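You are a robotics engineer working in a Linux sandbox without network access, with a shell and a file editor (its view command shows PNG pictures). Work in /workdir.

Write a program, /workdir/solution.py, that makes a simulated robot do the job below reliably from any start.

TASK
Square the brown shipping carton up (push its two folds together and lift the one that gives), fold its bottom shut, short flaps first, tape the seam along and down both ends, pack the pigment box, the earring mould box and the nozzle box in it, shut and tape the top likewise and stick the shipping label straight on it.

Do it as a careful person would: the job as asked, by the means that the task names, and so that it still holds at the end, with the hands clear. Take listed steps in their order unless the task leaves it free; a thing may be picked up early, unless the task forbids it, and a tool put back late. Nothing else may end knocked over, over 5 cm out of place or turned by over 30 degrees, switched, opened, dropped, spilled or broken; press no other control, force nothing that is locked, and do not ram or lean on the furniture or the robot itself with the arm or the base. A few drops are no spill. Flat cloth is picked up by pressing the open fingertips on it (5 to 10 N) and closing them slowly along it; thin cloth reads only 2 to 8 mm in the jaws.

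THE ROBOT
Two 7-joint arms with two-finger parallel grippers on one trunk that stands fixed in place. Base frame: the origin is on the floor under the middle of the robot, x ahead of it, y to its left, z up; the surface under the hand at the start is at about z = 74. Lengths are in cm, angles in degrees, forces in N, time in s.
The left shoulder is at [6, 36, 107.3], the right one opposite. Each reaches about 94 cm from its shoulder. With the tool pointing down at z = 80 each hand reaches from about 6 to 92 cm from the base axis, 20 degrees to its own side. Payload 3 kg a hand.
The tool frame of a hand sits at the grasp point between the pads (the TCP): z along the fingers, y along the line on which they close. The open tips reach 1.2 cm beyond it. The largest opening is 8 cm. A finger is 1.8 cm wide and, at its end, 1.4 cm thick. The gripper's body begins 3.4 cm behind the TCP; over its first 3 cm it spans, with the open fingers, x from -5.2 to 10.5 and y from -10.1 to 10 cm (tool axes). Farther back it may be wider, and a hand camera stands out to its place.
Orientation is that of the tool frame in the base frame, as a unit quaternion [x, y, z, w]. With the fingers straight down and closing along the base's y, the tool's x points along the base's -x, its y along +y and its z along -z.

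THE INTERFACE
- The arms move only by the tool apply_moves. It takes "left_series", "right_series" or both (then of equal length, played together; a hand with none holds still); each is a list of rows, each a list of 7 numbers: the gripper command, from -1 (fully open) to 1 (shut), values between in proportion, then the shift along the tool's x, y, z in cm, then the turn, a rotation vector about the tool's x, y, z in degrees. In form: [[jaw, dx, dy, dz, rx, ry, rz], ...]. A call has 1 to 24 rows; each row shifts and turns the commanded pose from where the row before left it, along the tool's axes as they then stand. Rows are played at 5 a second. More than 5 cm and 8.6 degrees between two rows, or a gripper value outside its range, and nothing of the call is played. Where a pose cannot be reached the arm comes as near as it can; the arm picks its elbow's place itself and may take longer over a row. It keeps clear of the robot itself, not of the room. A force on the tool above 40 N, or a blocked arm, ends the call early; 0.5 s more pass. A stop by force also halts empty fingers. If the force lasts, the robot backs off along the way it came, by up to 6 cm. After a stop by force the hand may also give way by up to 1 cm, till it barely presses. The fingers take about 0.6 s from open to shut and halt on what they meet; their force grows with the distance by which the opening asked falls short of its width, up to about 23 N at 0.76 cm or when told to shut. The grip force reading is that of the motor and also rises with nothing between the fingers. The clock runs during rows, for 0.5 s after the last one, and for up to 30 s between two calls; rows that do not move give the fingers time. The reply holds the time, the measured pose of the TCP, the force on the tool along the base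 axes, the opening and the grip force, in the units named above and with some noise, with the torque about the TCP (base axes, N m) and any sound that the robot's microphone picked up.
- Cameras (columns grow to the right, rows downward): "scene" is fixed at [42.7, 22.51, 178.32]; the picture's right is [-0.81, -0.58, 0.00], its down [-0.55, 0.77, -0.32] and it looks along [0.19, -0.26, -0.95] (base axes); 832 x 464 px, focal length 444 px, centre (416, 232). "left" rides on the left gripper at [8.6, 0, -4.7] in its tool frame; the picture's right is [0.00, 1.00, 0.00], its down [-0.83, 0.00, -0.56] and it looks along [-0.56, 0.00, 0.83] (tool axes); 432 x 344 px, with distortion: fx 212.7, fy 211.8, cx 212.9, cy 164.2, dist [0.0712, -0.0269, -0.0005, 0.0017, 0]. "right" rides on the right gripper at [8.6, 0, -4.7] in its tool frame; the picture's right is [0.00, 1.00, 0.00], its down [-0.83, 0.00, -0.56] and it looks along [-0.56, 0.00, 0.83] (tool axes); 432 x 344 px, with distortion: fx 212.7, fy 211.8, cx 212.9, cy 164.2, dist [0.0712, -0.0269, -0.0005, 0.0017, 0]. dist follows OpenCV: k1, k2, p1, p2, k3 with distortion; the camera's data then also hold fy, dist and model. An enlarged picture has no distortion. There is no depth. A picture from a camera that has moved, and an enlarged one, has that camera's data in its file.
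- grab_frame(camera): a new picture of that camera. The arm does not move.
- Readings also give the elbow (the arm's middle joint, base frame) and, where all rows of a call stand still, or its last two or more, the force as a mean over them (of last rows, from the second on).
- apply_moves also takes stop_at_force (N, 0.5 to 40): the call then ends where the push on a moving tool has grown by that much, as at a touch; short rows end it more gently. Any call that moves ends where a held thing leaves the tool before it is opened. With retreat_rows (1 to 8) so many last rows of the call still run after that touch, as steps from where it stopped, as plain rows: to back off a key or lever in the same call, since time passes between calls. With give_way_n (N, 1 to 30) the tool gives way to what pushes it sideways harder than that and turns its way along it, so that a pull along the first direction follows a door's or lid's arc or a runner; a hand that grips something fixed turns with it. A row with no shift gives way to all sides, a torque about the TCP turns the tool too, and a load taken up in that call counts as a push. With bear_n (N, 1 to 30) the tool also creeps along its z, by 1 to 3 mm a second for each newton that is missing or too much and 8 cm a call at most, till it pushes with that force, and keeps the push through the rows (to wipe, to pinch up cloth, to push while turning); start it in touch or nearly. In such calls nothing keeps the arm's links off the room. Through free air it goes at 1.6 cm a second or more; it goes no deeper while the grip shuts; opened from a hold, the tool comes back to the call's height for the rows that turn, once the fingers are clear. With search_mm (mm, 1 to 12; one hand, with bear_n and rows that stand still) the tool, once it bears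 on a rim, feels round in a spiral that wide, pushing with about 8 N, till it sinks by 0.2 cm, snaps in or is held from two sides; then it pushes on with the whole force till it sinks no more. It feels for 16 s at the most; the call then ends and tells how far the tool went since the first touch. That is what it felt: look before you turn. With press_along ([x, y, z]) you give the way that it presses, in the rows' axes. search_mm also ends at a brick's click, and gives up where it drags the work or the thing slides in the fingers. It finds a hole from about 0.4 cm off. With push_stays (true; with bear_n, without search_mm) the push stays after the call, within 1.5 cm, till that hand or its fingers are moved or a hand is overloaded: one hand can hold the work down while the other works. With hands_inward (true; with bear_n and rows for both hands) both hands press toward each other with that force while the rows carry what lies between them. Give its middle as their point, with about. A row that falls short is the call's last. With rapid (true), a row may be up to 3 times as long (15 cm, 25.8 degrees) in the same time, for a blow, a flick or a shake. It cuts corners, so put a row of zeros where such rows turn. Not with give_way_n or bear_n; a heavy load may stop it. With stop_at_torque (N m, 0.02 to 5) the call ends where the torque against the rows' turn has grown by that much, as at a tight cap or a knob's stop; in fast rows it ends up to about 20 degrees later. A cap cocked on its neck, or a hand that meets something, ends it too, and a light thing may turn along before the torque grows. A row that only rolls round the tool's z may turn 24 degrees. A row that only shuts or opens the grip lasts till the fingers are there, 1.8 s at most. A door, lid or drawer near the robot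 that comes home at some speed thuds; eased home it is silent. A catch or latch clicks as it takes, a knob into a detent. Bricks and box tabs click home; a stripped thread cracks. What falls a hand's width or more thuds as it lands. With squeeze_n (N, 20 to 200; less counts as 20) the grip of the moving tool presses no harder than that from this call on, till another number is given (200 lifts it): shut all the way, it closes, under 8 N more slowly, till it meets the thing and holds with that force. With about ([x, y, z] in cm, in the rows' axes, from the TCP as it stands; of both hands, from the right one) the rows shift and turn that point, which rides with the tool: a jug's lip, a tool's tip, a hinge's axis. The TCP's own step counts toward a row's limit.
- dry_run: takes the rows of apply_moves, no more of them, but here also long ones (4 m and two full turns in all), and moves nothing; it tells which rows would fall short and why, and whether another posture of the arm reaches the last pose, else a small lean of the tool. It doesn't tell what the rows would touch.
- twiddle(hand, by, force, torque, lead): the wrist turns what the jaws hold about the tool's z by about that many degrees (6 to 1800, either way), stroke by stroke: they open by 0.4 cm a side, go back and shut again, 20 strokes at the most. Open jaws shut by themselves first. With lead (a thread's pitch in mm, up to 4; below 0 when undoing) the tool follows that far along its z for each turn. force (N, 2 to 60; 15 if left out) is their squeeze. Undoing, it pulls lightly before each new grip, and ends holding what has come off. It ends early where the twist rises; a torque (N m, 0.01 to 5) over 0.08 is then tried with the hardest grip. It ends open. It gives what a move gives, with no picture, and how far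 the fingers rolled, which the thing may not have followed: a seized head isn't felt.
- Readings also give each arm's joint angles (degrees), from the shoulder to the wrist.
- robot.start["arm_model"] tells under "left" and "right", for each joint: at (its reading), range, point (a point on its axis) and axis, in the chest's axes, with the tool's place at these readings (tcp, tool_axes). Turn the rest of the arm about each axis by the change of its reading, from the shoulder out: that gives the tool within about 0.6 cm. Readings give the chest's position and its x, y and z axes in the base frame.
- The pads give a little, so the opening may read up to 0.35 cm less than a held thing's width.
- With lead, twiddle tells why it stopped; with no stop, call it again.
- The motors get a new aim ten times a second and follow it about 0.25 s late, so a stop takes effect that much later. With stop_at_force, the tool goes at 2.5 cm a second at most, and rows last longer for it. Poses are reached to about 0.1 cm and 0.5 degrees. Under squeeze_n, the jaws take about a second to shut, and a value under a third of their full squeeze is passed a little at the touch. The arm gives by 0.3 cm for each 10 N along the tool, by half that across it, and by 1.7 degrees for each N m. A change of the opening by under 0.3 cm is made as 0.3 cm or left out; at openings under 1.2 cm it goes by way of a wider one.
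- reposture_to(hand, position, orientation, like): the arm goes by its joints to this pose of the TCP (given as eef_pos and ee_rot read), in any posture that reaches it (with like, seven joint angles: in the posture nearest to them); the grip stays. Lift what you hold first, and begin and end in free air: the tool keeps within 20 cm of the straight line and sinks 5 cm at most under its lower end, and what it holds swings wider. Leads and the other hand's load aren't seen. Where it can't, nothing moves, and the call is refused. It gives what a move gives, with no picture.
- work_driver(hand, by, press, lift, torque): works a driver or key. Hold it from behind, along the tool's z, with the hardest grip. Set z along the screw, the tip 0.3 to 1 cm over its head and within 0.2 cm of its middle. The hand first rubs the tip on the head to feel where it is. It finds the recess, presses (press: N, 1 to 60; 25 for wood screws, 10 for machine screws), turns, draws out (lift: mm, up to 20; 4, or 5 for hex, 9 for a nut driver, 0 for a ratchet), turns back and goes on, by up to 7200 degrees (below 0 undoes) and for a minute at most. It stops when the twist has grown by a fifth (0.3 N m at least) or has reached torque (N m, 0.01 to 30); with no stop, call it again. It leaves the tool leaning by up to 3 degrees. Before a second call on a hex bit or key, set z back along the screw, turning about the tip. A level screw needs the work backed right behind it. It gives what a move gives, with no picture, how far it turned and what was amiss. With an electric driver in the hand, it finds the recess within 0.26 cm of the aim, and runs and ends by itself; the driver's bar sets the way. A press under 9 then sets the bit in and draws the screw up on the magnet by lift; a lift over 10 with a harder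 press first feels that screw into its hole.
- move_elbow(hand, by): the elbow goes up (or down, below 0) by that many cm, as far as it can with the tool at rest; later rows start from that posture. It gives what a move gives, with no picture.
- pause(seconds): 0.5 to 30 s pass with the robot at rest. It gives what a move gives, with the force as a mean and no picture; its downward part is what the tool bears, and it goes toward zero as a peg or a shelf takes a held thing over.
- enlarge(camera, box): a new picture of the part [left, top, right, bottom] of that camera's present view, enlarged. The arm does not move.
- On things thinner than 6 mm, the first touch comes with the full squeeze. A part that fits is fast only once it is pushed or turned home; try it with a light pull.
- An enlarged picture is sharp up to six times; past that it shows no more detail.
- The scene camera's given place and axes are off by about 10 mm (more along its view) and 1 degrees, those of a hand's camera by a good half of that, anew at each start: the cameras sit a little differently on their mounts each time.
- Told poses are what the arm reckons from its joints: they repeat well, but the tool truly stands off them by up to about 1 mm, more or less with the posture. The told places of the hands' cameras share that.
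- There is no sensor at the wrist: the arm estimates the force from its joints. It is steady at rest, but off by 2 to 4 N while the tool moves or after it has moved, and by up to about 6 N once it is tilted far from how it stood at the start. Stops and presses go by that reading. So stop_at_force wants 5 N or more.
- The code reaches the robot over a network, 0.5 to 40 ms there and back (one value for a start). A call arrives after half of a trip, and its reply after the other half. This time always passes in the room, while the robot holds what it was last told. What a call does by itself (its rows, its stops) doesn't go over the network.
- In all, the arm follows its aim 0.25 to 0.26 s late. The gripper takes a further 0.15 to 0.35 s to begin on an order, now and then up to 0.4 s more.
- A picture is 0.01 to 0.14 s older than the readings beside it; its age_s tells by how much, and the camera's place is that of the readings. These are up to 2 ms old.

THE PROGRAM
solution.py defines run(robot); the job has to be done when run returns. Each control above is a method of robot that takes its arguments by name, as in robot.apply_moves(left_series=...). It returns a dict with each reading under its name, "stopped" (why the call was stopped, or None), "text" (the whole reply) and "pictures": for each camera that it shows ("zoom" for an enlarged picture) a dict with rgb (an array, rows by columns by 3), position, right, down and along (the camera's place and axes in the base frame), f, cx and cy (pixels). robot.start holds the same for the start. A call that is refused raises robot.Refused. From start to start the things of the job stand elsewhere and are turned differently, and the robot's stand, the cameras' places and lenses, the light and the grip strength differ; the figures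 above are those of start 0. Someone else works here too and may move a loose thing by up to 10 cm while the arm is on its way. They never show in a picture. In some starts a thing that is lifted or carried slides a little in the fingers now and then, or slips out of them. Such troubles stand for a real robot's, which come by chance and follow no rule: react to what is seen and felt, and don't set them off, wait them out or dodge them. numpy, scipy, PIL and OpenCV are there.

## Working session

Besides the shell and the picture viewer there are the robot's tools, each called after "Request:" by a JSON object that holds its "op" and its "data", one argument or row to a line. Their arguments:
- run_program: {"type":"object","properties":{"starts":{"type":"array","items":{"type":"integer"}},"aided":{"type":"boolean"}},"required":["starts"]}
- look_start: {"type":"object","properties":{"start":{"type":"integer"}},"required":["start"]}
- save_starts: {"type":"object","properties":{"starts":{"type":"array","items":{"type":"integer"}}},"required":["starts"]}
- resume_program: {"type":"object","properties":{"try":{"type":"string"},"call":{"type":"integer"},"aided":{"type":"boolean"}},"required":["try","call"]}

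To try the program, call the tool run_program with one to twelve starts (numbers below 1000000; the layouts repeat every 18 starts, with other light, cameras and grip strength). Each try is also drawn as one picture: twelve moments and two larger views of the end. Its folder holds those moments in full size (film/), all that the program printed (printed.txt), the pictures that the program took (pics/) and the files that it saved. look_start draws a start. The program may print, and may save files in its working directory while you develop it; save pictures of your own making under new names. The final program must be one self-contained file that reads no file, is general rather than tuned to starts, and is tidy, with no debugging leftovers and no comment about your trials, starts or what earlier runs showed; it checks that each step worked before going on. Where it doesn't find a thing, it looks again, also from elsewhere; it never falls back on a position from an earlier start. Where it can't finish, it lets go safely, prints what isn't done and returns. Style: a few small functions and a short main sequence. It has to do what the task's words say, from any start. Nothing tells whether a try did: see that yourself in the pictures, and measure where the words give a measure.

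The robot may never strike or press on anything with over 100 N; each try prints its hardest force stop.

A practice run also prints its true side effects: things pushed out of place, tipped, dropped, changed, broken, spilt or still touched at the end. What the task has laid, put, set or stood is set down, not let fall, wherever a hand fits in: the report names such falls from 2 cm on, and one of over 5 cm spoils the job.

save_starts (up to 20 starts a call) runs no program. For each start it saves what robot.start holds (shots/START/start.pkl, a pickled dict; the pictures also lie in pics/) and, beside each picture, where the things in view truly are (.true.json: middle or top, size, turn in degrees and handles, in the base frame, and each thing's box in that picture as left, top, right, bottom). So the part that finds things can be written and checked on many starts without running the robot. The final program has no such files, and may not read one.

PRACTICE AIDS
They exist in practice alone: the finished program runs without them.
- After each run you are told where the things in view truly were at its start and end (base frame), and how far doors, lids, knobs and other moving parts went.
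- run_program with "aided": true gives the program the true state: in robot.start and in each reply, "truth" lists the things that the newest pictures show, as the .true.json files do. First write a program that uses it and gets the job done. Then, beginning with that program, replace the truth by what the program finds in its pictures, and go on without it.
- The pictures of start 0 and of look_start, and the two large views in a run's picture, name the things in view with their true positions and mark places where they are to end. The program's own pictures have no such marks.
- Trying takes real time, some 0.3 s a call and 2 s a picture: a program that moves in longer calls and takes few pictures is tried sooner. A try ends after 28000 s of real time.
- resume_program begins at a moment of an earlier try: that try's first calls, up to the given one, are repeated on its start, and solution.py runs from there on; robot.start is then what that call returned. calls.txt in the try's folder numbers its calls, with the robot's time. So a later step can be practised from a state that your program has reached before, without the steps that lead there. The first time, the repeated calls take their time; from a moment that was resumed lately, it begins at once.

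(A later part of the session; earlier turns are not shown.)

```bash
cd /workdir; cat src/30_vision.py src/40_bench.py
```

```text
# ------------------------------------------------------------------------------------ vision

HUES = {'card': (32, 11, 0.24), 'yellow': (48, 11, 0.4), 'teal': (185, 28, 0.3),   # hue, its range, least saturation
        'red': (4, 14, 0.42)}


def grey_of(pixels, guess):
    """The colour of the lighter grey things, such as the table; without a guess, most pixels must be grey."""
    guess = np.median(pixels, 0) if guess is None else guess
    for _ in range(2):
        grey = pixels[(pixels / guess).min(1) > 0.85 * (pixels / guess).max(1)]
        guess = np.percentile(grey, 75, axis=0) if len(grey) > 500 else guess
    return guess


class View:
    """A picture without distortion or colour cast, its camera, and the part that the robot hides."""

    def __init__(self, picture, error, white, spheres):
        self.raw = np.array(picture['position']), np.column_stack([picture[key] for key in ('right', 'down', 'along')])
        self.focal = np.array([picture['f'], picture.get('fy', picture['f'])])
        self.middle = np.array([picture['cx'], picture['cy']])
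        self.error, self.tints = error, {}
        lens = np.array([[self.focal[0], 0, self.middle[0]], [0, self.focal[1], self.middle[1]], [0, 0, 1]])
        image = np.dstack([picture['rgb'] / 255, np.ones(picture['rgb'].shape[:2])]).astype(np.float32)
        image = cv2.undistort(image, lens, np.array(picture.get('dist', np.zeros(5)), float))
        rgb, self.known = image[..., :3], image[..., 3] > 0.99
        rows, columns = np.indices(self.known.shape)
        rays = np.dstack([(columns - self.middle[0]) / self.focal[0], (rows - self.middle[1]) / self.focal[1], rows * 0 + 1])
        rays /= np.linalg.norm(rays, axis=2, keepdims=True)
        for centre, radius in zip(self.local(spheres[0]), spheres[1] + 0.4):
            if np.linalg.norm(centre) > radius + 3:
                self.known &= rays @ centre < np.sqrt(centre @ centre - radius ** 2)
        self.white = grey_of(rgb[self.known & (rgb.min(2) > 0.25) & (rgb.max(2) < 0.98)], white)
        self.rgb = (rgb / self.white).astype(np.float32)

    def eye(self, error=None):
        """The camera's place and axes, given the error of its mount (a shift and a turn)."""
        error = self.error if error is None else error
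        return self.raw[0] + self.raw[1] @ error[:3], self.raw[1] @ turned(error[3:])

    def local(self, points, error=None):
        place, axes = self.eye(error)
        return (points - place) @ axes

    def project(self, points, error=None):
        local = self.local(points, error)
        return local[..., :2] / np.maximum(local[..., 2:], 1) * self.focal + self.middle

    def hide(self, solids, above):
        """Leave out what the parts of these solids over that height cover."""
        covered = np.zeros(self.known.shape, np.uint8)
        for solid in solids:
            if solid[:, 2].max() > above:
                cv2.fillConvexPoly(covered, cv2.convexHull(np.int32(self.project(np.maximum(solid, [-np.inf, -np.inf, above])))), 1)
        self.known &= cv2.dilate(covered, np.ones((5, 5))) == 0

    def sample(self, colour, pixels):
        """How far each of these pixels has the colour (0 to 1), or NaN where that can't be seen."""
        if colour not in self.tints:
            hue, saturation, value = np.moveaxis(cv2.cvtColor(self.rgb, cv2.COLOR_RGB2HSV), 2, 0)
            if colour in HUES:
                middle, span, least = HUES[colour]
                tint = np.clip((saturation * value / (value + 0.05) - least) / 0.16 + 0.5, 0, 1)
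                tint *= np.clip((span - abs((hue - middle + 180) % 360 - 180)) / 5, 0, 1)
            elif colour == 'white':
                tint = np.clip((value - 0.5) / 0.4, 0, 1) * (saturation < 0.25)
            else:
                tint = -1.3 * np.log(np.clip(value, 0.22, 1))
            self.tints[colour] = np.where(self.known, tint, np.nan).astype(np.float32)
        return cv2.remap(self.tints[colour], pixels.astype(np.float32), None, cv2.INTER_LINEAR,
                         borderMode=cv2.BORDER_CONSTANT, borderValue=np.nan)


class Thing:
    """A model made of convex parts. Its place is x, y and yaw, followed by the angles of its joints."""

    def __init__(self, name, colour, parts, place=(58, 0, 0), other_ways=()):
        self.name, self.colour, self.parts, self.place = name, colour, parts, np.array(place, float)
        self.other_ways = [parts, *other_ways] if other_ways else []

    @property
    def at(self):
        return np.array([*self.place[:2], TABLE])

    @property
    def axes(self):
        return turned(self.place[2] * Z).T

    def solids(self, place=None):
        x, y, yaw, *joints = self.place if place is None else place
        axes = turned(yaw * Z).T
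        return [part @ axes + [x, y, TABLE] for part in self.parts(*joints)]


def outline(shapes):
    """Points on the outline of a union of convex shapes, as weights of their corners, and the normals there."""
    corners, hulls, weights, normals, first = np.vstack(shapes), [], [], [], 0
    for shape in shapes:
        hull = first + cv2.convexHull(shape.astype(np.float32), returnPoints=False)[:, 0]
        first += len(shape)
        sides = corners[np.roll(hull, -1)] - corners[hull]
        outward = np.array([unit(side[::-1] * [1, -1]) for side in sides])
        hulls.append((outward, np.sum(outward * corners[hull], 1)))
        for a, b, side, normal in zip(hull, np.roll(hull, -1), sides, outward):
            count = min(int(np.linalg.norm(side) / 4 + 0.5), 60)
            parts = np.zeros((count, len(corners)))
            parts[:, b] = (np.arange(count) + 0.5) / max(count, 1)
            parts[:, a] = 1 - parts[:, b]
            weights.append(parts)
            normals.append(np.tile(normal, (count, 1)))
    weights, normals = np.vstack(weights), np.vstack(normals)
    beyond = [weights @ corners + away * normals for away in (0.5, 3)]
    free = np.all([np.max(points @ outward.T - limits, 1) > 0 for outward, limits in hulls for points in beyond], 0)
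    return weights[free], normals[free]


def edge_offsets(view, colour, points, normals, reach):
    """How far along each normal the colour ends (NaN where it doesn't), and which points can be seen at all."""
    steps = np.arange(-reach - 2, reach + 3)
    profile = view.sample(colour, points[:, None] + steps[:, None] * normals[:, None])
    drop = np.nan_to_num(profile[:, :-4] + profile[:, 1:-3] - profile[:, 3:-1] - profile[:, 4:]) / 2
    best = np.argmax(np.where(drop > 0.5, drop - 0.4 * abs(steps[2:-2]) / reach, -1), 1)
    around = np.take_along_axis(profile, best[:, None] + np.arange(5), 1)
    level = (around - around[:, 4:]) / np.maximum(around[:, :1] - around[:, 4:], 0.3)
    offsets = steps[best] + np.clip(level, 0, 1).sum(1) - 0.5
    found = np.take_along_axis(drop, best[:, None], 1)[:, 0] > 0.5
    return np.where(found, offsets, np.nan), np.isfinite(profile[:, reach:reach + 5]).all(1)


def fit(views, colour, shapes, start, spread):
    """Adjust parameters until shapes(parameters, view) has the outline seen; gives them and the part that fits."""
    values, spread = np.array(start, float), np.array(spread, float)
    for reach in (18, 14, 10, 7, 4, 3, 3):
        slopes, misses = [np.zeros((0, len(values)))], [np.zeros(0)]
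        for view in views:
            drawn = shapes(values, view)
            corners, (weights, normals) = np.vstack(drawn), outline(drawn)
            if len(weights):
                offsets, visible = edge_offsets(view, colour, weights @ corners, normals, reach)
                moves = [np.vstack(shapes(values + nudge, view)) - corners for nudge in np.diag(spread / 100)]
                slopes.append(100 * np.transpose([np.sum(weights @ move * normals, 1) for move in moves])[visible])
                misses.append(offsets[visible])
        slopes, misses = np.vstack(slopes), np.concatenate(misses)
        quality = np.sum(abs(misses) < 1.5) / max(len(misses), 25)
        slopes, misses = slopes[np.isfinite(misses)], misses[np.isfinite(misses)]
        change = np.zeros(len(values))
        for scale in np.geomspace(reach, max(0.8, reach / 5), 6):
            weighted = slopes.T / (1 + ((misses - slopes @ change) / scale) ** 2) ** 2
            change = np.linalg.solve(weighted @ slopes + 4 * np.eye(len(values)),
                                     weighted @ misses - 4 * (values - start) / spread)
        values = values + change * spread
    return values, quality


def search(thing, views, guess, within, turns):
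    """The place near the guess where the thing's outline best frames its colour."""
    cell, level = 0.5, np.mean(np.vstack(thing.solids())[:, 2])
    half = int((within + 30) / cell)
    steps = cell * np.stack(np.meshgrid(*[np.arange(-half, half + 1)] * 2), -1)
    plane = np.dstack([steps + guess[:2], np.full(steps.shape[:2], level)])
    seen = [np.nan_to_num(view.sample(thing.colour, view.project(plane)), nan=0.2) for view in views]
    pictured = np.any([np.all(abs(view.project(plane) - view.middle) < view.middle - 20, 2) for view in views], 0)
    allowed = pictured & (np.linalg.norm(steps, axis=2) <= within) & (plane[..., 0] > TRUNK)
    best, best_score = guess, 0
    for turn in turns:
        place, scores = guess + turn * np.eye(len(guess))[2], 0
        for view, image in zip(views, seen):
            eye, inside = view.eye()[0], np.zeros((141, 141), np.uint8)
            for solid in thing.solids(place):
                shadow = eye + (solid - eye) * (eye[2] - level) / np.maximum(eye[2] - solid[:, 2:], 1)
                cv2.fillConvexPoly(inside, cv2.convexHull(np.int32((shadow[:, :2] - guess[:2]) / cell + 70.5)), 1)
            ring = cv2.dilate(inside, np.ones((9, 9))) - inside
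            scores += cv2.filter2D(image, -1, inside / inside.sum() - ring / max(ring.sum(), 1)) / len(views)
        scores *= allowed
        if scores.max() > best_score:
            best, best_score = place, scores.max()
            best[:2] += steps[np.unravel_index(scores.argmax(), scores.shape)]
    return best


def best_fit(thing, views, expected=None, within=13, turns=range(-42, 43, 7)):
    """The thing's place, near where it was or is expected, and the part of its outline that fits there."""
    def shapes(place, view):
        return [view.project(solid) for solid in thing.solids(place)]
    starts = [thing.place] if expected is None else [expected, thing.place]
    starts += [search(thing, views, search(thing, views, start, within, turns), 4, (-4, 0, 4)) for start in starts]
    spread = [3, 3, 10] + [15] * (len(thing.place) - 3)
    return max((fit(views, thing.colour, shapes, start, spread) for start in starts), key=lambda pair: pair[1])


def locate(thing, views, **limits):
    """Measure the thing anew, which may have come to lie another way; tells whether it was found."""
    fits = {thing.parts: best_fit(thing, views, **limits)}
    if fits[thing.parts][1] < 0.7:
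        fits.update({parts: best_fit(Thing('', thing.colour, parts, thing.place), views, **limits) for parts in thing.other_ways})
    parts = max(fits, key=lambda parts: fits[parts][1] + 0.1 * (parts is thing.parts))
    if fits[parts][1] > 0.5:
        thing.parts, thing.place = parts, fits[parts][0]
    return fits[parts][1] > 0.5


def mount_errors(carton, views):
    """The error of each camera's mount, from views (camera: list) of the flat carton."""
    first = {view: 3 + 6 * number for number, camera in enumerate(views) for view in views[camera]}

    def shapes(values, view):
        return [view.project(solid, values[first[view]:][:6]) for solid in carton.solids([*values[:3], *carton.place[3:]])]
    values, quality = fit(first, 'card', shapes, np.r_[carton.place[:3], np.zeros(18)], [3, 3, 5] + [1] * 12 + [2] * 6)
    require(quality > 0.85, 'the views of the flat carton disagree')
    carton.place[:3] = values[:3]
    return dict(zip(views, values[3:].reshape(3, 6)))


# -------------------------------------------------------------------------------- the things

def tube(skew, flaps, other_end):
    """The carton's panels about its middle. Flaps (right, far, left, near) stand at 0 and are shut at 90."""
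    ends = np.array([[-1, -1], [1, -1], [1, 1], [-1, 1]]) @ np.array([LONG / 2 * X, SHORT / 2 * heading(skew)])
    panels = []
    for start, end, flap, half in zip(ends, np.roll(ends, -1, 0), flaps, [HALF_WALL, HALF_WALL - CARD] * 2):
        width, along = np.linalg.norm(end - start), unit(end - start)
        out = np.cross(along, Z)
        panels.append(block((0, 0, -half), (width, CARD, half), start, (along, out, Z)))
        for up, angle in ((Z, flap), (-Z, other_end)):
            axes = along, cos(angle) * up - sin(angle) * out, sin(angle) * up + cos(angle) * out
            panels.append(block((0.3, 0, -CARD / 2), (width - 0.3, FLAP, CARD / 2), start + CARD / 2 * out + half * up, axes))
    return panels


def lying_carton(skew):
    """About the middle of the wall that it lies on, with x toward the fold that lifts."""
    middle = [SHORT / 2 * cos(skew), 0, CARD + SHORT / 2 * sin(skew)]
    return [panel @ np.array([X, Z, -Y]) + middle for panel in tube(skew, [0] * 4, 0)]


def carton_on_flaps(skew, *flaps):
    return [panel + (HALF_WALL + 7.05) * Z for panel in tube(skew, flaps, 0)]


def carton_on_bottom(skew, *flaps):
    return [panel + (HALF_WALL + CARD / 2) * Z for panel in tube(skew, flaps, 90)]


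def gun_handle(front):
    section = [(y * wide, z * high) for wide, high in ((1.05, 1.05), (0.65, 1.45)) for y in (1, -1) for z in (1, -1)]
    return np.array([[x, HANDLE[1] + y, HANDLE[2] + z] for x in (-15.15, front) for y, z in section])


def tape_gun():
    """The red handle and hub of the gun, lying on its side with its nose along x."""
    return [gun_handle(-2.2), disc(3.7, 0.88, 3.65, 5.3, 5.5)]


def feeder_top():
    """What shows of the feeder's dark top round the label, which overhangs it toward -x."""
    return [block((x, left, 7.3), (5.25, right, 7.5)) for x, left, right in ((-4.8, 5.9, 3), (-4.8, -3, -5.9), (0.7, 5.9, -5.9))]


def cuboid(length, width, top, bottom=0):
    return lambda: [block((-length / 2, -width / 2, bottom), (length / 2, width / 2, top))]



class Bench:
    """The arms, the things on the table and the ways to look at them."""

    def __init__(self, robot):
        self.robot, self.arms = robot, Arms(robot)
        self.errors, self.whites = {camera: np.zeros(6) for camera in CAMERAS}, {}
        self.gun = Thing('tape gun', 'red', tape_gun)
        self.carton = Thing('carton', 'card', lying_carton, (58, 0, -90, FLAT))
        self.feeder = Thing('label feeder', 'dark', feeder_top, (60, 25, 0))
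        self.boxes = [Thing(name, colour, cuboid(length, width, height), other_ways=[cuboid(length, height, width)])
                      for name, (colour, (length, width, height)) in BOXES.items()]
        self.waiting_gap = {hand: 8 for hand in HANDS}
        self.first_middle = self.gun_home = self.label_grip = None

    def obstacles(self, *solids, but=None):
        """A point cloud of these solids and of the small things on the table."""
        things = [thing for thing in (self.gun, self.feeder, *self.boxes) if thing is not but]
        head = [self.gun.at + part @ self.gun.axes for part in (disc(3.7, 0.9, 5.4, 0, 5.6), block((8, -6.4, 0), (15.4, -1, 5.8)))]
        return point_cloud([*head, *solids, *(solid for thing in things for solid in thing.solids())])

    def view(self, camera, thing, arms=HANDS):
        """A new picture in which to look for the thing, without these arms, the gun or the carton before it."""
        reply = self.robot.grab_frame(camera=camera)
        hidden = [] if thing is self.gun else [([self.gun.solids()[1].mean(0)], [6.5])]
        for hand in arms:
            pose, elbow = self.arms.pose(hand), self.arms.readings[hand + '_elbow']
            centres, radii, _ = arm_spheres(hand, pose)
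            hidden.append((centres[:-5], radii[:-5]))
            if camera != hand:
                hidden += [(np.linspace(elbow, end, 6), [8] * 6) for end in (centres[-5], SHOULDER[hand])]
        view = View(reply['pictures'][camera], self.errors[camera], self.whites.get(camera), [*map(np.concatenate, zip(*hidden))])
        self.whites.setdefault(camera, view.white)
        if thing in self.boxes:
            view.hide(self.carton.solids(), TABLE + 4.5)
        return view

    def look(self, thing, *cameras, **limits):
        return locate(thing, [self.view(camera, thing) for camera in cameras], **limits)

    def confirm(self, thing, *cameras):
        """Measure the thing once more from close by, before it is touched."""
        before = thing.place[:3].copy()
        if not self.look(thing, *cameras):
            self.find(thing)
            raise Trouble(f'the {thing.name} was out of sight')
        require(np.all(abs(thing.place[:3] - before) < [1.5, 1.5, 10]), f'the {thing.name} has moved')

    def parked(self, hand):
        return Pose(np.array([32, 52 * SIDE[hand], 108]), leaning(-X), self.waiting_gap[hand])

    def park(self, *hands):
        away = {hand: self.parked(hand) for hand in hands
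                if np.linalg.norm(self.arms.pose(hand).at - self.parked(hand).at) > 3}
        if away:
            self.arms.retire(**away)

    def lookout(self, hand, target, turn=0):
        """Go to the steepest view of the target within reach, turned that far from the shoulder's side."""
        side, cloud = bearing(SHOULDER[hand] - target), self.obstacles()
        options = [viewpoint(target, heading(side + part * turn), distance, slope)
                   for part, distance, slope in ((1, 37, 58), (1, 40, 51), (0.7, 43, 45), (0.5, 48, 38))]
        self.arms.travel(**{hand: choose(options, lambda pose: margin(cloud, **{hand: [pose]}), 2)})

    def find(self, thing, within=55):
        """Search the table for the thing, with one camera after the other."""
        self.park(*HANDS)
        for camera in ('scene', 'right', 'left'):
            if camera in HANDS:
                self.lookout(camera, thing.at, -50 * SIDE[camera])
            found = self.look(thing, camera, within=within, turns=range(-88, 89, 8))
            self.park(*HANDS)
            if found:
                return
        raise Trouble(f'the {thing.name} is not to be seen')

    def stand_back(self, *hands):
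        """Take the hands to where they see the carton from its sides."""
        middle = self.carton.at + 10 * Z
        sides = {hand: unit((46 - middle[0]) * X + 30 * SIDE[hand] * Y) for hand in hands}
        self.arms.retire(**{hand: viewpoint(middle, side, 44, 45)._replace(gap=self.waiting_gap[hand])
                            for hand, side in sides.items()})

    def watch(self, **flaps):
        """Measure the carton, whose flaps may now stand at these angles; gives the angles seen."""
        expected = self.carton.place.copy()
        expected[[FLAPS[name] for name in flaps]] = list(flaps.values())
        self.stand_back(*HANDS)
        if not self.look(self.carton, *CAMERAS, expected=expected):
            self.carton.place = expected
            self.find(self.carton, 25)
        return [self.carton.place[FLAPS[name]] for name in flaps]
```

```bash
cd /workdir; cat src/50_steps.py src/60_tape.py
```

```text
# ------------------------------------------------------------------------ setting the carton up

def survey(bench):
    """Find everything and calibrate the cameras on the flat carton."""
    carton, views = bench.carton, {}
    bench.find(bench.gun)
    bench.find(carton)
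    carton.place[FLAPS['skew']] = FLAT
    for hand in HANDS:
        views[hand] = []
        for turn in (-65, -10, 40):
            bench.lookout(hand, carton.at + SHORT / 2 * carton.axes[0], turn * SIDE[hand])
            views[hand].append(bench.view(hand, carton))
        bench.park(hand)
    carton.place = search(carton, views['left'] + views['right'], carton.place, 13, range(-42, 43, 3))
    bench.errors = mount_errors(carton, {**views, 'scene': [bench.view('scene', carton)]})
    bench.first_middle = carton.at + SHORT / 2 * carton.axes[0]
    for thing in (bench.gun, bench.feeder, *bench.boxes):
        bench.find(thing)


def folds(carton, skew, shift, slack=0.0):
    """The left fingertips behind the fold that stays down and the right ones astride the fold that rises."""
    along, ahead, _ = carton.axes
    middle = carton.at + shift * np.clip((skew - 25) / 30, 0, 1) * along
    push = np.interp(skew, [8, 15, 30, 50], [0.7, 0.6, 0.3, 0.25]) - slack
    tilt = np.interp(skew, [15, 25, 52, 62], [6, 3, 3, 13])
    height = np.interp(skew, [15, 25], [0.19, 0.35]) + 1.8 * sin(tilt)

    def wall(level):
        return ((level - CARD) * cos(skew) - CARD) / sin(max(skew, 1))
    by_tip = push + np.interp(skew, [45, 55], [0, 1]) * wall(height)
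    by_body = wall(height + 5.9 * cos(tilt) + 4.3 * sin(tilt)) + 5.9 * sin(tilt) - 4.3 * cos(tilt) + 0.1 - slack
    left = middle + (min(by_tip, by_body) - LONG / 2) * along + height * Z
    rise = CARD + SHORT * sin(skew) + np.interp(skew, [15, 40, 70, 85, 100, 130], [0, 0.1, 0.1, -0.1, -0.1, 0.25])
    right = middle + (LONG / 2 + SHORT * cos(skew) - push) * along + rise * Z
    fork = turned(np.interp(skew, [60, 78], [15, 0]) * ahead) @ leaning(-ahead)
    return touching(left, leaning(-along, tilt), 5.5, TIP_EDGE), touching(right, fork, 3, TIP - 1.5 * Y)


def square_up(bench):
    """Push the folds together, lift the one that gives and bend it past square, so that it stays."""
    arms, carton, cloud = bench.arms, bench.carton, bench.obstacles()
    along, skew = carton.axes[0], carton.place[3] if carton.place[3] > 8 else FLAT

    def room(shift):
        taken = clamp(carton.at + shift * along + 9.5 * Z, along, LONG / 2 + 1.5, TIPPING[0])
        return margin(cloud, **both([taken] + [folds(carton, angle, shift) for angle in (50, 65, 100)]))
    shift = choose((12, 10, 8, 6, 4, 2, 0), room) if skew < 25 else 0
    arms.travel(**{hand: shifted(pose, 9 * Z) for hand, pose in zip(HANDS, folds(carton, skew, shift, 1.9))})
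    bench.confirm(carton, *CAMERAS)
    arms.move(2, **both([folds(carton, skew, shift, 1.9)]))
    arms.move(0.5, 1, **both(folds(carton, skew, shift, slack) for slack in (1.7, 0)))
    arms.move(0.4, 1, **both(folds(carton, angle, shift) for angle in (skew, 8, 15) if angle >= skew))
    arms.move(1.2, 1, **both(folds(carton, angle, shift) for angle in range(20, 101, 5) if angle >= skew))
    arms.move(3, left=[shifted(arms.aim['left'], up * Z - back * along) for back, up in ((4, 5), (7, 18))])
    arms.move(1.2, right=[folds(carton, angle, shift)[1] for angle in range(105, 136, 5)])
    arms.move(right=shifted(arms.aim['right'], -0.25 * Z))
    arms.wait(6)
    arms.move(1.5, right=[shifted(folds(carton, angle, shift)[1], Z * np.interp(angle, [90, 115, 130], [1.1, 0.3, 0.05]))
                          for angle in range(135, 89, -5)])
    carton.place[:2] += shift * along[:2]
    require(abs(bench.watch(skew=89)[0] - 90) < 7, 'the carton is not square')


def clamp(middle, across, half, roll):
    """Both hands' fingertips on opposite walls, rolled about the line between them."""
    way, lean = cos(roll) * np.cross(Z, across) - sin(roll) * Z, 14 * sin(roll)
    return [touching(middle - (half + 0.9 * abs(sin(lean))) * inward, frame(cos(lean) * inward + sin(lean) * way, way), 5.5)
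            for inward in (across, -across)]


def handy_turn(middle, across, half):
    """By how much the carton has to be turned before the left wrist can get into the clamp."""
    bend = left_bend(clamp(middle, across, half, 180)[0])
    return 0 if bend < -26 else -(bend + 38) / 1.5


def swivel(bench, side, half, height):
    """Turn the carton on the spot, where need be, between fingertips on two walls; side is the right one's bearing."""
    arms, carton = bench.arms, bench.carton
    turn = handy_turn(carton.at, heading(carton.place[2] + side), half)

    def pair(part, slack, up=0):
        across = heading(carton.place[2] + side + part * turn)
        return [touching(carton.at + (half + slack) * out + (height + up) * Z, leaning(out, 25), 5.5, TIP_EDGE)
                for out in (-across, across)]
    if turn:
        arms.travel(**dict(zip(HANDS, pair(0, 3, 10))))
        bench.confirm(carton, *CAMERAS)
        arms.move(**both([pair(0, 1.5)]))
        arms.move(0.7, 2, **both(pair(part, -0.15) for part in np.linspace(0, 1, 13)))
        arms.move(2, **both([pair(1, 1.5), pair(1, 3, 10)]))
        carton.place[2] += turn
        bench.watch()


def face_each_other(bench, side, half, height, roll):
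    """Bring the hands to both sides above the carton, in the posture in which they can roll."""
    swivel(bench, side, half, height)
    across = heading(bench.carton.place[2] + side)
    for hand, pose in zip(HANDS, clamp(bench.carton.at + 32 * Z, across, half + 5, roll)):
        bench.arms.reposture(hand, pose, [*CLAMPING[hand], roll - 240])
    bench.arms.move(**both([clamp(bench.carton.at + 22 * Z, across, half + 3, roll)]))
    bench.confirm(bench.carton, *CAMERAS)


def flip(arms, half, start, end):
    """Clamp the carton, lift it, roll it and set it down; start and end are (middle, across, roll)."""
    def at(part, slack=-0.45, height=None):
        middle, across, roll = (first + part * (last - first) for first, last in zip(start, end))
        middle = middle if height is None else np.array([*middle[:2], TABLE + height])
        return clamp(middle, unit(across), half + slack, roll)
    arms.move(**both([at(0, 1.5)]))
    arms.move(0.6, 2, **both([at(0)]))
    arms.move(2, **both([at(part, height=18) for part in np.linspace(0, 1, 31)] + [at(1, height=end[0][2] - TABLE + 1.5)]))
    arms.move(0.6, 2, **both([at(1)]))
    arms.move(0.4, **both([at(1, 0.5)]))
    arms.move(**both([at(1, 2), at(1, 4, 30)]))


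def work_place(bench):
    """Where and how turned the carton is to stand: clear of the other things and handy for both arms."""
    def facing(spot):
        return min(35, bearing(spot - SHOULDER['right']) + 0.9 * (60 - spot[0]))

    def room(spot):
        far, left = heading(facing(spot)), heading(facing(spot) + 90)
        across = turned(handy_turn(spot, -left, SHORT / 2) * Z) @ -left
        pairs = [clamp(spot + 2.14 * X + 12 * Z, -Y, LONG / 2 + 2, TIPPING[1]), clamp(spot + 11.4 * Z, across, SHORT / 2 + 2, 90),
                 clamp(spot + 6.2 * Z, across, SHORT / 2 + 2, 270), spreaders(spot + 17 * Z, left, 0, 10, 1)]
        return min(cloud.query(spot + 2 * Z)[0] - 13, margin(cloud, **both(pairs)),
                   margin(cloud, left=[touching(spot + 25 * Z - 5 * far, leaning(unit(left - far), 15), 7)]))
    cloud = bench.obstacles()
    spots = [bench.first_middle + [dx, dy, 0] for dx in range(-3, 8) for dy in range(-14, 15, 2)]
    spot = choose(sorted(spots, key=lambda spot: np.linalg.norm(spot[:2] - [59, -16])), room, 1.5)
    return np.array([*spot[:2], facing(spot)])


def stand_on_top_flaps(bench):
    arms, carton, goal = bench.arms, bench.carton, np.array([*work_place(bench)[:2], TABLE])
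    face_each_other(bench, 0, LONG / 2 + CARD, 10, TIPPING[0])
    along, skew = carton.axes[0], carton.place[3]
    middle = carton.at + 9.5 * (Z + cos(skew) * along)
    flip(arms, LONG / 2 + CARD, (middle, along, TIPPING[0]), (goal + 2.14 * X + 12.05 * Z, -Y, TIPPING[1]))
    carton.parts, carton.place = carton_on_flaps, np.array([*goal[:2], 90, skew, 0, 0, 0, 0])
    bench.watch()


def rim(carton):
    """The middle between the hinges of the upper long flaps."""
    return carton.at + (17.15 if carton.parts is carton_on_flaps else 10.28) * Z


def bring(bench, goal):
    """Take the carton by its right or its near flap and slide it to the goal (x, y, yaw)."""
    arms, carton = bench.arms, bench.carton
    side, width = (-90, SHORT) if carton.parts is carton_on_flaps else (180, LONG)
    if np.all(abs(carton.place[:3] - goal) < [1.5, 1.5, 5]):
        return

    def pinch(part, gap, up=0.0):
        x, y, yaw = carton.place[:3] + part * (goal - carton.place[:3])
        point = np.array([x, y, rim(carton)[2] + 5.3 + up]) + (width + CARD) / 2 * heading(yaw + side)
        return Pose(point, leaning(heading(yaw + side - 90)), gap)
    arms.travel(right=pinch(0, 4, 8))
    bench.confirm(carton, *CAMERAS)
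    bench.park('left')
    arms.move(right=pinch(0, 4))
    arms.grip('right', 0, squeeze_n=20)
    arms.move(1.5, 2, right=[pinch(part, 0, 0.3) for part in np.linspace(0, 1, 12)] + [pinch(1, 0)])
    arms.grip('right', 4)
    carton.place[:3] = goal
    bench.watch()
    require(np.all(abs(carton.place[:3] - goal) < [2, 2, 8]), 'the carton did not come along')


def bring_to_work_place(bench):
    bring(bench, work_place(bench))


def turn_over(bench):
    arms, carton, half = bench.arms, bench.carton, SHORT / 2 + CARD
    face_each_other(bench, -90, half, 13, 90)
    flip(arms, half, (carton.at + 11.4 * Z, -carton.axes[1], 90), (carton.at + 6.2 * Z, -carton.axes[1], 270))
    carton.parts, carton.place[4:] = carton_on_bottom, 0
    bench.watch()


# ------------------------------------------------------------------------------ folding flaps

def spreaders(top, left, angle, radius=5.2, back=0.0):
    """Both hands' fingertips on the inner faces of the long flaps, opened outward by the angle."""
    return [touching(top + (SHORT / 2 + radius * sin(angle) - back) * out + radius * cos(angle) * Z, leaning(out, 12), 0,
                     TIP + 0.9 * X) for out in (left, -left)]


def spread_long_flaps(bench):
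    """Bend the long flaps outward, out of the way of the hands."""
    arms, carton = bench.arms, bench.carton
    arms.travel(**dict(zip(HANDS, spreaders(rim(carton), carton.axes[1], 0, 15, -3))))
    bench.confirm(carton, *CAMERAS)
    top, left = rim(carton), carton.axes[1]
    arms.move(3, **both(spreaders(top, left, 0, radius, 1) for radius in (10, 5.2)))
    arms.move(1, **both(spreaders(top, left, angle) for angle in (*range(0, 91, 10), 95)))
    arms.wait(3)
    arms.move(2, **both(spreaders(top, left, angle, back=0.5) for angle in (75, 60, 45, 30, 15)))
    require(max(bench.watch(left=-53, right=-53)) < -35, 'the long flaps did not stay out')


def fold_short_flap(bench, name):
    """Draw the flap over by its free edge and crease it."""
    arms, carton = bench.arms, bench.carton

    def finger(inward, up):
        ahead = (LONG / 2 - inward) * (1 if name == 'far' else -1)
        return touching(rim(carton) + ahead * carton.axes[0] + (up - CARD) * Z, leaning(carton.axes[1]), 0)

    def on_edge(angle, up):
        return finger(7 * sin(angle) - CARD / 2 * cos(angle) - 0.3,
                      7 * cos(angle) + CARD / 2 * sin(angle) * (1 + sin(angle) ** 2) + up)
    arms.travel(right=on_edge(0, 6))
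    bench.confirm(carton, *CAMERAS)
    start = carton.place[FLAPS[name]] if abs(carton.place[FLAPS[name]]) > 8 else 0
    angles = [*np.arange(start + 4, 28, 4), *(angle for angle in (30, 36, 42, 50, 60, 70, 80, 90) if angle > start)]
    arms.move(right=on_edge(start, 0.8))
    arms.move(0.4, 1, right=on_edge(start, -0.15))
    arms.move(1.3, right=[on_edge(angle, np.interp(angle, [10, 60], [-0.2, 0])) for angle in angles] + [finger(6.3, -1.8)])
    arms.wait(5)
    arms.move(2, right=[on_edge(90, 0.3), on_edge(75, 0.5), on_edge(60, 1)])
    require(bench.watch(**{name: 65})[0] > 45, f'the {name} short flap sprang back')


def fold_long_flaps(bench):
    """Push the long flaps over the short ones, which the right hand holds down at first, and crease them."""
    arms, carton = bench.arms, bench.carton
    first = {hand: carton.place[FLAPS[hand]] - 7 for hand in HANDS}

    def pusher(hand, angle, off):
        out, (ahead, side, lean) = SIDE[hand] * carton.axes[1], (5, 55, 45) if hand == in_front else (-4.5, 90, 50)
        axes = leaning(heading(carton.place[2] + SIDE[hand] * side), np.interp(angle, [50, 90], [lean, 30]))
        normal = cos(angle) * out + sin(angle) * Z
        point = rim(carton) + SHORT / 2 * out + 4.8 * (cos(angle) * Z - sin(angle) * out) + ahead * carton.axes[0]
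        return touching(point + (CARD + off + abs(normal @ axes) @ [0.9, 1.2, 0]) * normal, axes, 0)

    def way_in(hand):
        near, out = pusher(hand, first[hand], 1.5), 4 * SIDE[hand] * carton.axes[1]
        return [shifted(near, out + 14 * Z), shifted(near, out), near]

    def push(hand):
        angles = [*np.arange(first[hand], 90, 10), 90]
        arms.move(1.4, **{hand: [pusher(hand, angle, np.interp(angle, [60, 90], [-0.2, -0.9])) for angle in angles]})

    def holder(up):
        return touching(rim(carton) + up * Z - 4.5 * carton.axes[1], leaning(-carton.axes[1], 10), 8)
    in_front = 'left'
    if spare_reach('left', pusher('left', 90, 0)) < 1:
        in_front = 'right'
    arms.travel(left=way_in('left')[0], right=holder(12))
    bench.confirm(carton, *CAMERAS)
    arms.move(left=way_in('left')[1:])
    if carton.place[FLAPS['right']] < 10:
        arms.move(right=holder(5))
        arms.move(0.8, 2, right=holder(-0.8))
    push('left')
    arms.move(right=[holder(12), *way_in('right')])
    push('right')
    arms.wait(8)
    arms.move(2, **{hand: [pusher(hand, angle, 0.5) for angle in (80, 60, 40)] + [pusher(hand, 40, 8)] for hand in HANDS})
    carton.place[[FLAPS['far'], FLAPS['near']]] = 75
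    require(min(bench.watch(left=50, right=50)) > 42, 'the long flaps sprang back')


# ------------------------------------------------------------------------------------ taping

def gun_grip(slip=np.zeros(6)):
    """The gun's pose in the tool frame, once it has slipped by this shift and turn."""
    axes = leaning(-X, 17.6).T @ turned(slip[3:])
    return Pose(axes @ (slip[:3] - HANDLE), axes, 0)


def holding(grip, point, place, axes):
    """The hand's pose that brings this point of the gun to the place, with the gun along these axes."""
    tool = axes @ grip.axes.T
    return Pose(place - axes @ point - tool @ grip.at, tool, 0)


def roller_at(carton, grip, ahead, up, tilt):
    """The roller over the seam, measured from the middle of the top, with the gun's nose tilted from straight down."""
    far, left, _ = carton.axes
    nose = sin(tilt) * far - cos(tilt) * Z
    place = rim(carton) + ahead * far + (CARD / 2 + up) * Z
    return holding(grip, ROLLER, place, np.column_stack([nose, np.cross(nose, left), -left]))


def over_gun(gun, grip, up):
    return holding(grip, np.zeros(3), gun.at + up * Z, gun.axes.T)


def take_gun(bench):
    arms, gun = bench.arms, bench.gun
    bench.find(gun)
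    arms.travel(right=over_gun(gun, gun_grip(), 14)._replace(gap=4.5))
    bench.confirm(gun, 'right')
    bench.gun_home = gun.place.copy() if bench.gun_home is None else bench.gun_home
    arms.move(right=over_gun(gun, gun_grip(), 3)._replace(gap=4.5))
    arms.move(1, 1, right=over_gun(gun, gun_grip(), 0)._replace(gap=4.5))
    require(arms.grip('right', 0, squeeze_n=200) > 1.2, 'the gun is not in the fingers')


def lay_gun_down(bench, grip):
    arms, gun = bench.arms, bench.gun
    gun.place = bench.gun_home.copy()
    arms.move(2, right=shifted(arms.aim['right'], 8 * Z))
    bench.park('left')
    arms.move(right=[over_gun(gun, grip, 32), over_gun(gun, grip, 2)])
    arms.move(0.5, 2, right=over_gun(gun, grip, 0))
    arms.grip('right', 4.5)


def measure_grip(bench):
    """How the gun really sits in the right hand, from two views of its handle."""
    hand, views = bench.arms.pose('right'), []

    def beside(turn):
        return viewpoint(hand.at + 2 * Z, heading(bench.carton.place[2] + turn), 29, 18)
    first = choose(range(75, 116, 5), lambda turn: spare_reach('left', beside(turn)))
    for turn in (first, first + 40):
        bench.arms.move(hold=2, left=beside(turn))
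        views.append(bench.view('left', bench.gun, ['left']))

    def shapes(slip, view):
        grip = gun_grip(slip)
        return [view.project(hand.at + (grip.at + gun_handle(-4.05) @ grip.axes.T) @ hand.axes.T)]
    slip, quality = fit(views, 'red', shapes, np.zeros(6), [1, 0.02, 0.15, 0.1, 0.5, 0.1])
    require(quality > 0.5, 'the gun is not seen in the hand')
    return gun_grip(slip)


def lay_tape(bench, grip):
    """Roll the tape up the far wall, along the seam and down the near wall, and tear it off.

    The arm gives where the roller presses, so its reading tells where the wall and the top really are.
    """
    arms, carton = bench.arms, bench.carton

    def top(ahead, aside, up):
        return rim(carton) + np.array([ahead, aside, CARD / 2 + up]) @ carton.axes

    def roll(step, *stations):
        arms.move(step, 2, right=[roller_at(carton, grip, *station) for station in stations])
        hand = arms.pose('right')
        return carton.axes @ (hand.at + hand.axes @ (grip.at + grip.axes @ ROLLER) - top(0, 0, 0))

    def on_seam(aside, up):
        return touching(top(-5.2, aside, up), leaning(heading(carton.place[2] + 135), 15), 7.2)

    def on_edge(aside, up):
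        return touching(top(0, aside, up), leaning(carton.axes[1], 30), 5.2, TIP + 0.9 * X)
    arms.move(left=on_seam(12, 14))
    bench.confirm(carton, 'left', 'scene')
    roll(3, (13.5, -4.3, 10))
    arms.settle('right')
    arms.move(left=[on_seam(0, 12), on_seam(0, 6)])
    arms.move(0.7, 2, left=on_seam(0, -0.7))
    arms.sounds.clear()
    carton.place[:2] += (roll(0.5, (10.7, -4.3, 10))[0] - 11.4) * carton.axes[0, :2]
    roll(0.5, (10.7, -4.3, 10), (10.7, -1, 10))
    require('rip' in arms.sounds, 'the tape did not take')
    height = roll(0.5, *[(10.2 + 0.5 * cos(angle), sin(angle) - 0.2, 10) for angle in (0, 30, 60, 90)], (6, 0.8, 10))[2]
    grip = shifted(grip, (height - 1.2) * grip.axes[:, 0])
    arms.move(1, left=on_seam(0, 1))
    arms.move(left=[shifted(on_seam(8, 6), -3 * carton.axes[0]), on_edge(14, 6), on_edge(6.5, 3)])
    arms.move(0.7, 2, left=on_edge(6.5, -0.8))
    roll(1, (3, 0.8, 10), (-3, 0.8, 30), (-9.7, 0.8, 54))
    height = roll(0.3, (-10.5, 0.9, 54), (-11.6, 0.7, 54), (-12.3, 0, 54), (-12.4, -1.5, 54))[2]
    require(height < -1.2, 'the roller is caught on the rim')
    wall = roll(0.3, (-11, -1.5, 54))[0] + 0.5
    roll(0.4, (wall, -1.5, 54), (wall, -3.8, 54))
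    require('snap' not in arms.sounds, 'the tape tore too soon')
    for tilt in range(54, 29, -4):
        if arms.sounds[-1] != 'snap':
            roll(0.4, (wall, -4.6, tilt))
    require('snap' in arms.sounds, 'the tape did not tear off')
    roll(1.5, (-13.5, -4.6, 38), (-16, 0, 30))


def tape_seam(bench):
    arms, grip = bench.arms, gun_grip()
    take_gun(bench)
    try:
        arms.rise('right')
        arms.move(3, 2, right=roller_at(bench.carton, grip, 14, 8, 10))
        grip = measure_grip(bench)
        lay_tape(bench, grip)
    finally:
        with contextlib.suppress(Trouble):
            require(arms.pose('right').gap > 1.2, 'the gun has dropped')
            lay_gun_down(bench, grip)
    require(min(bench.watch(left=89, right=89, far=89, near=89)[:2]) > 65, 'the tape does not hold the flaps')


def put_gun_back(bench):
    """See that the gun lies where it was taken from."""
    def at_home():
        bench.find(bench.gun)
        return np.all(abs(bench.gun.place - bench.gun_home) < [2.5, 2.5, 15])
    if not at_home():
        take_gun(bench)
        lay_gun_down(bench, gun_grip())
        require(at_home(), 'the gun is not in its place')
    bench.gun_home = None
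```

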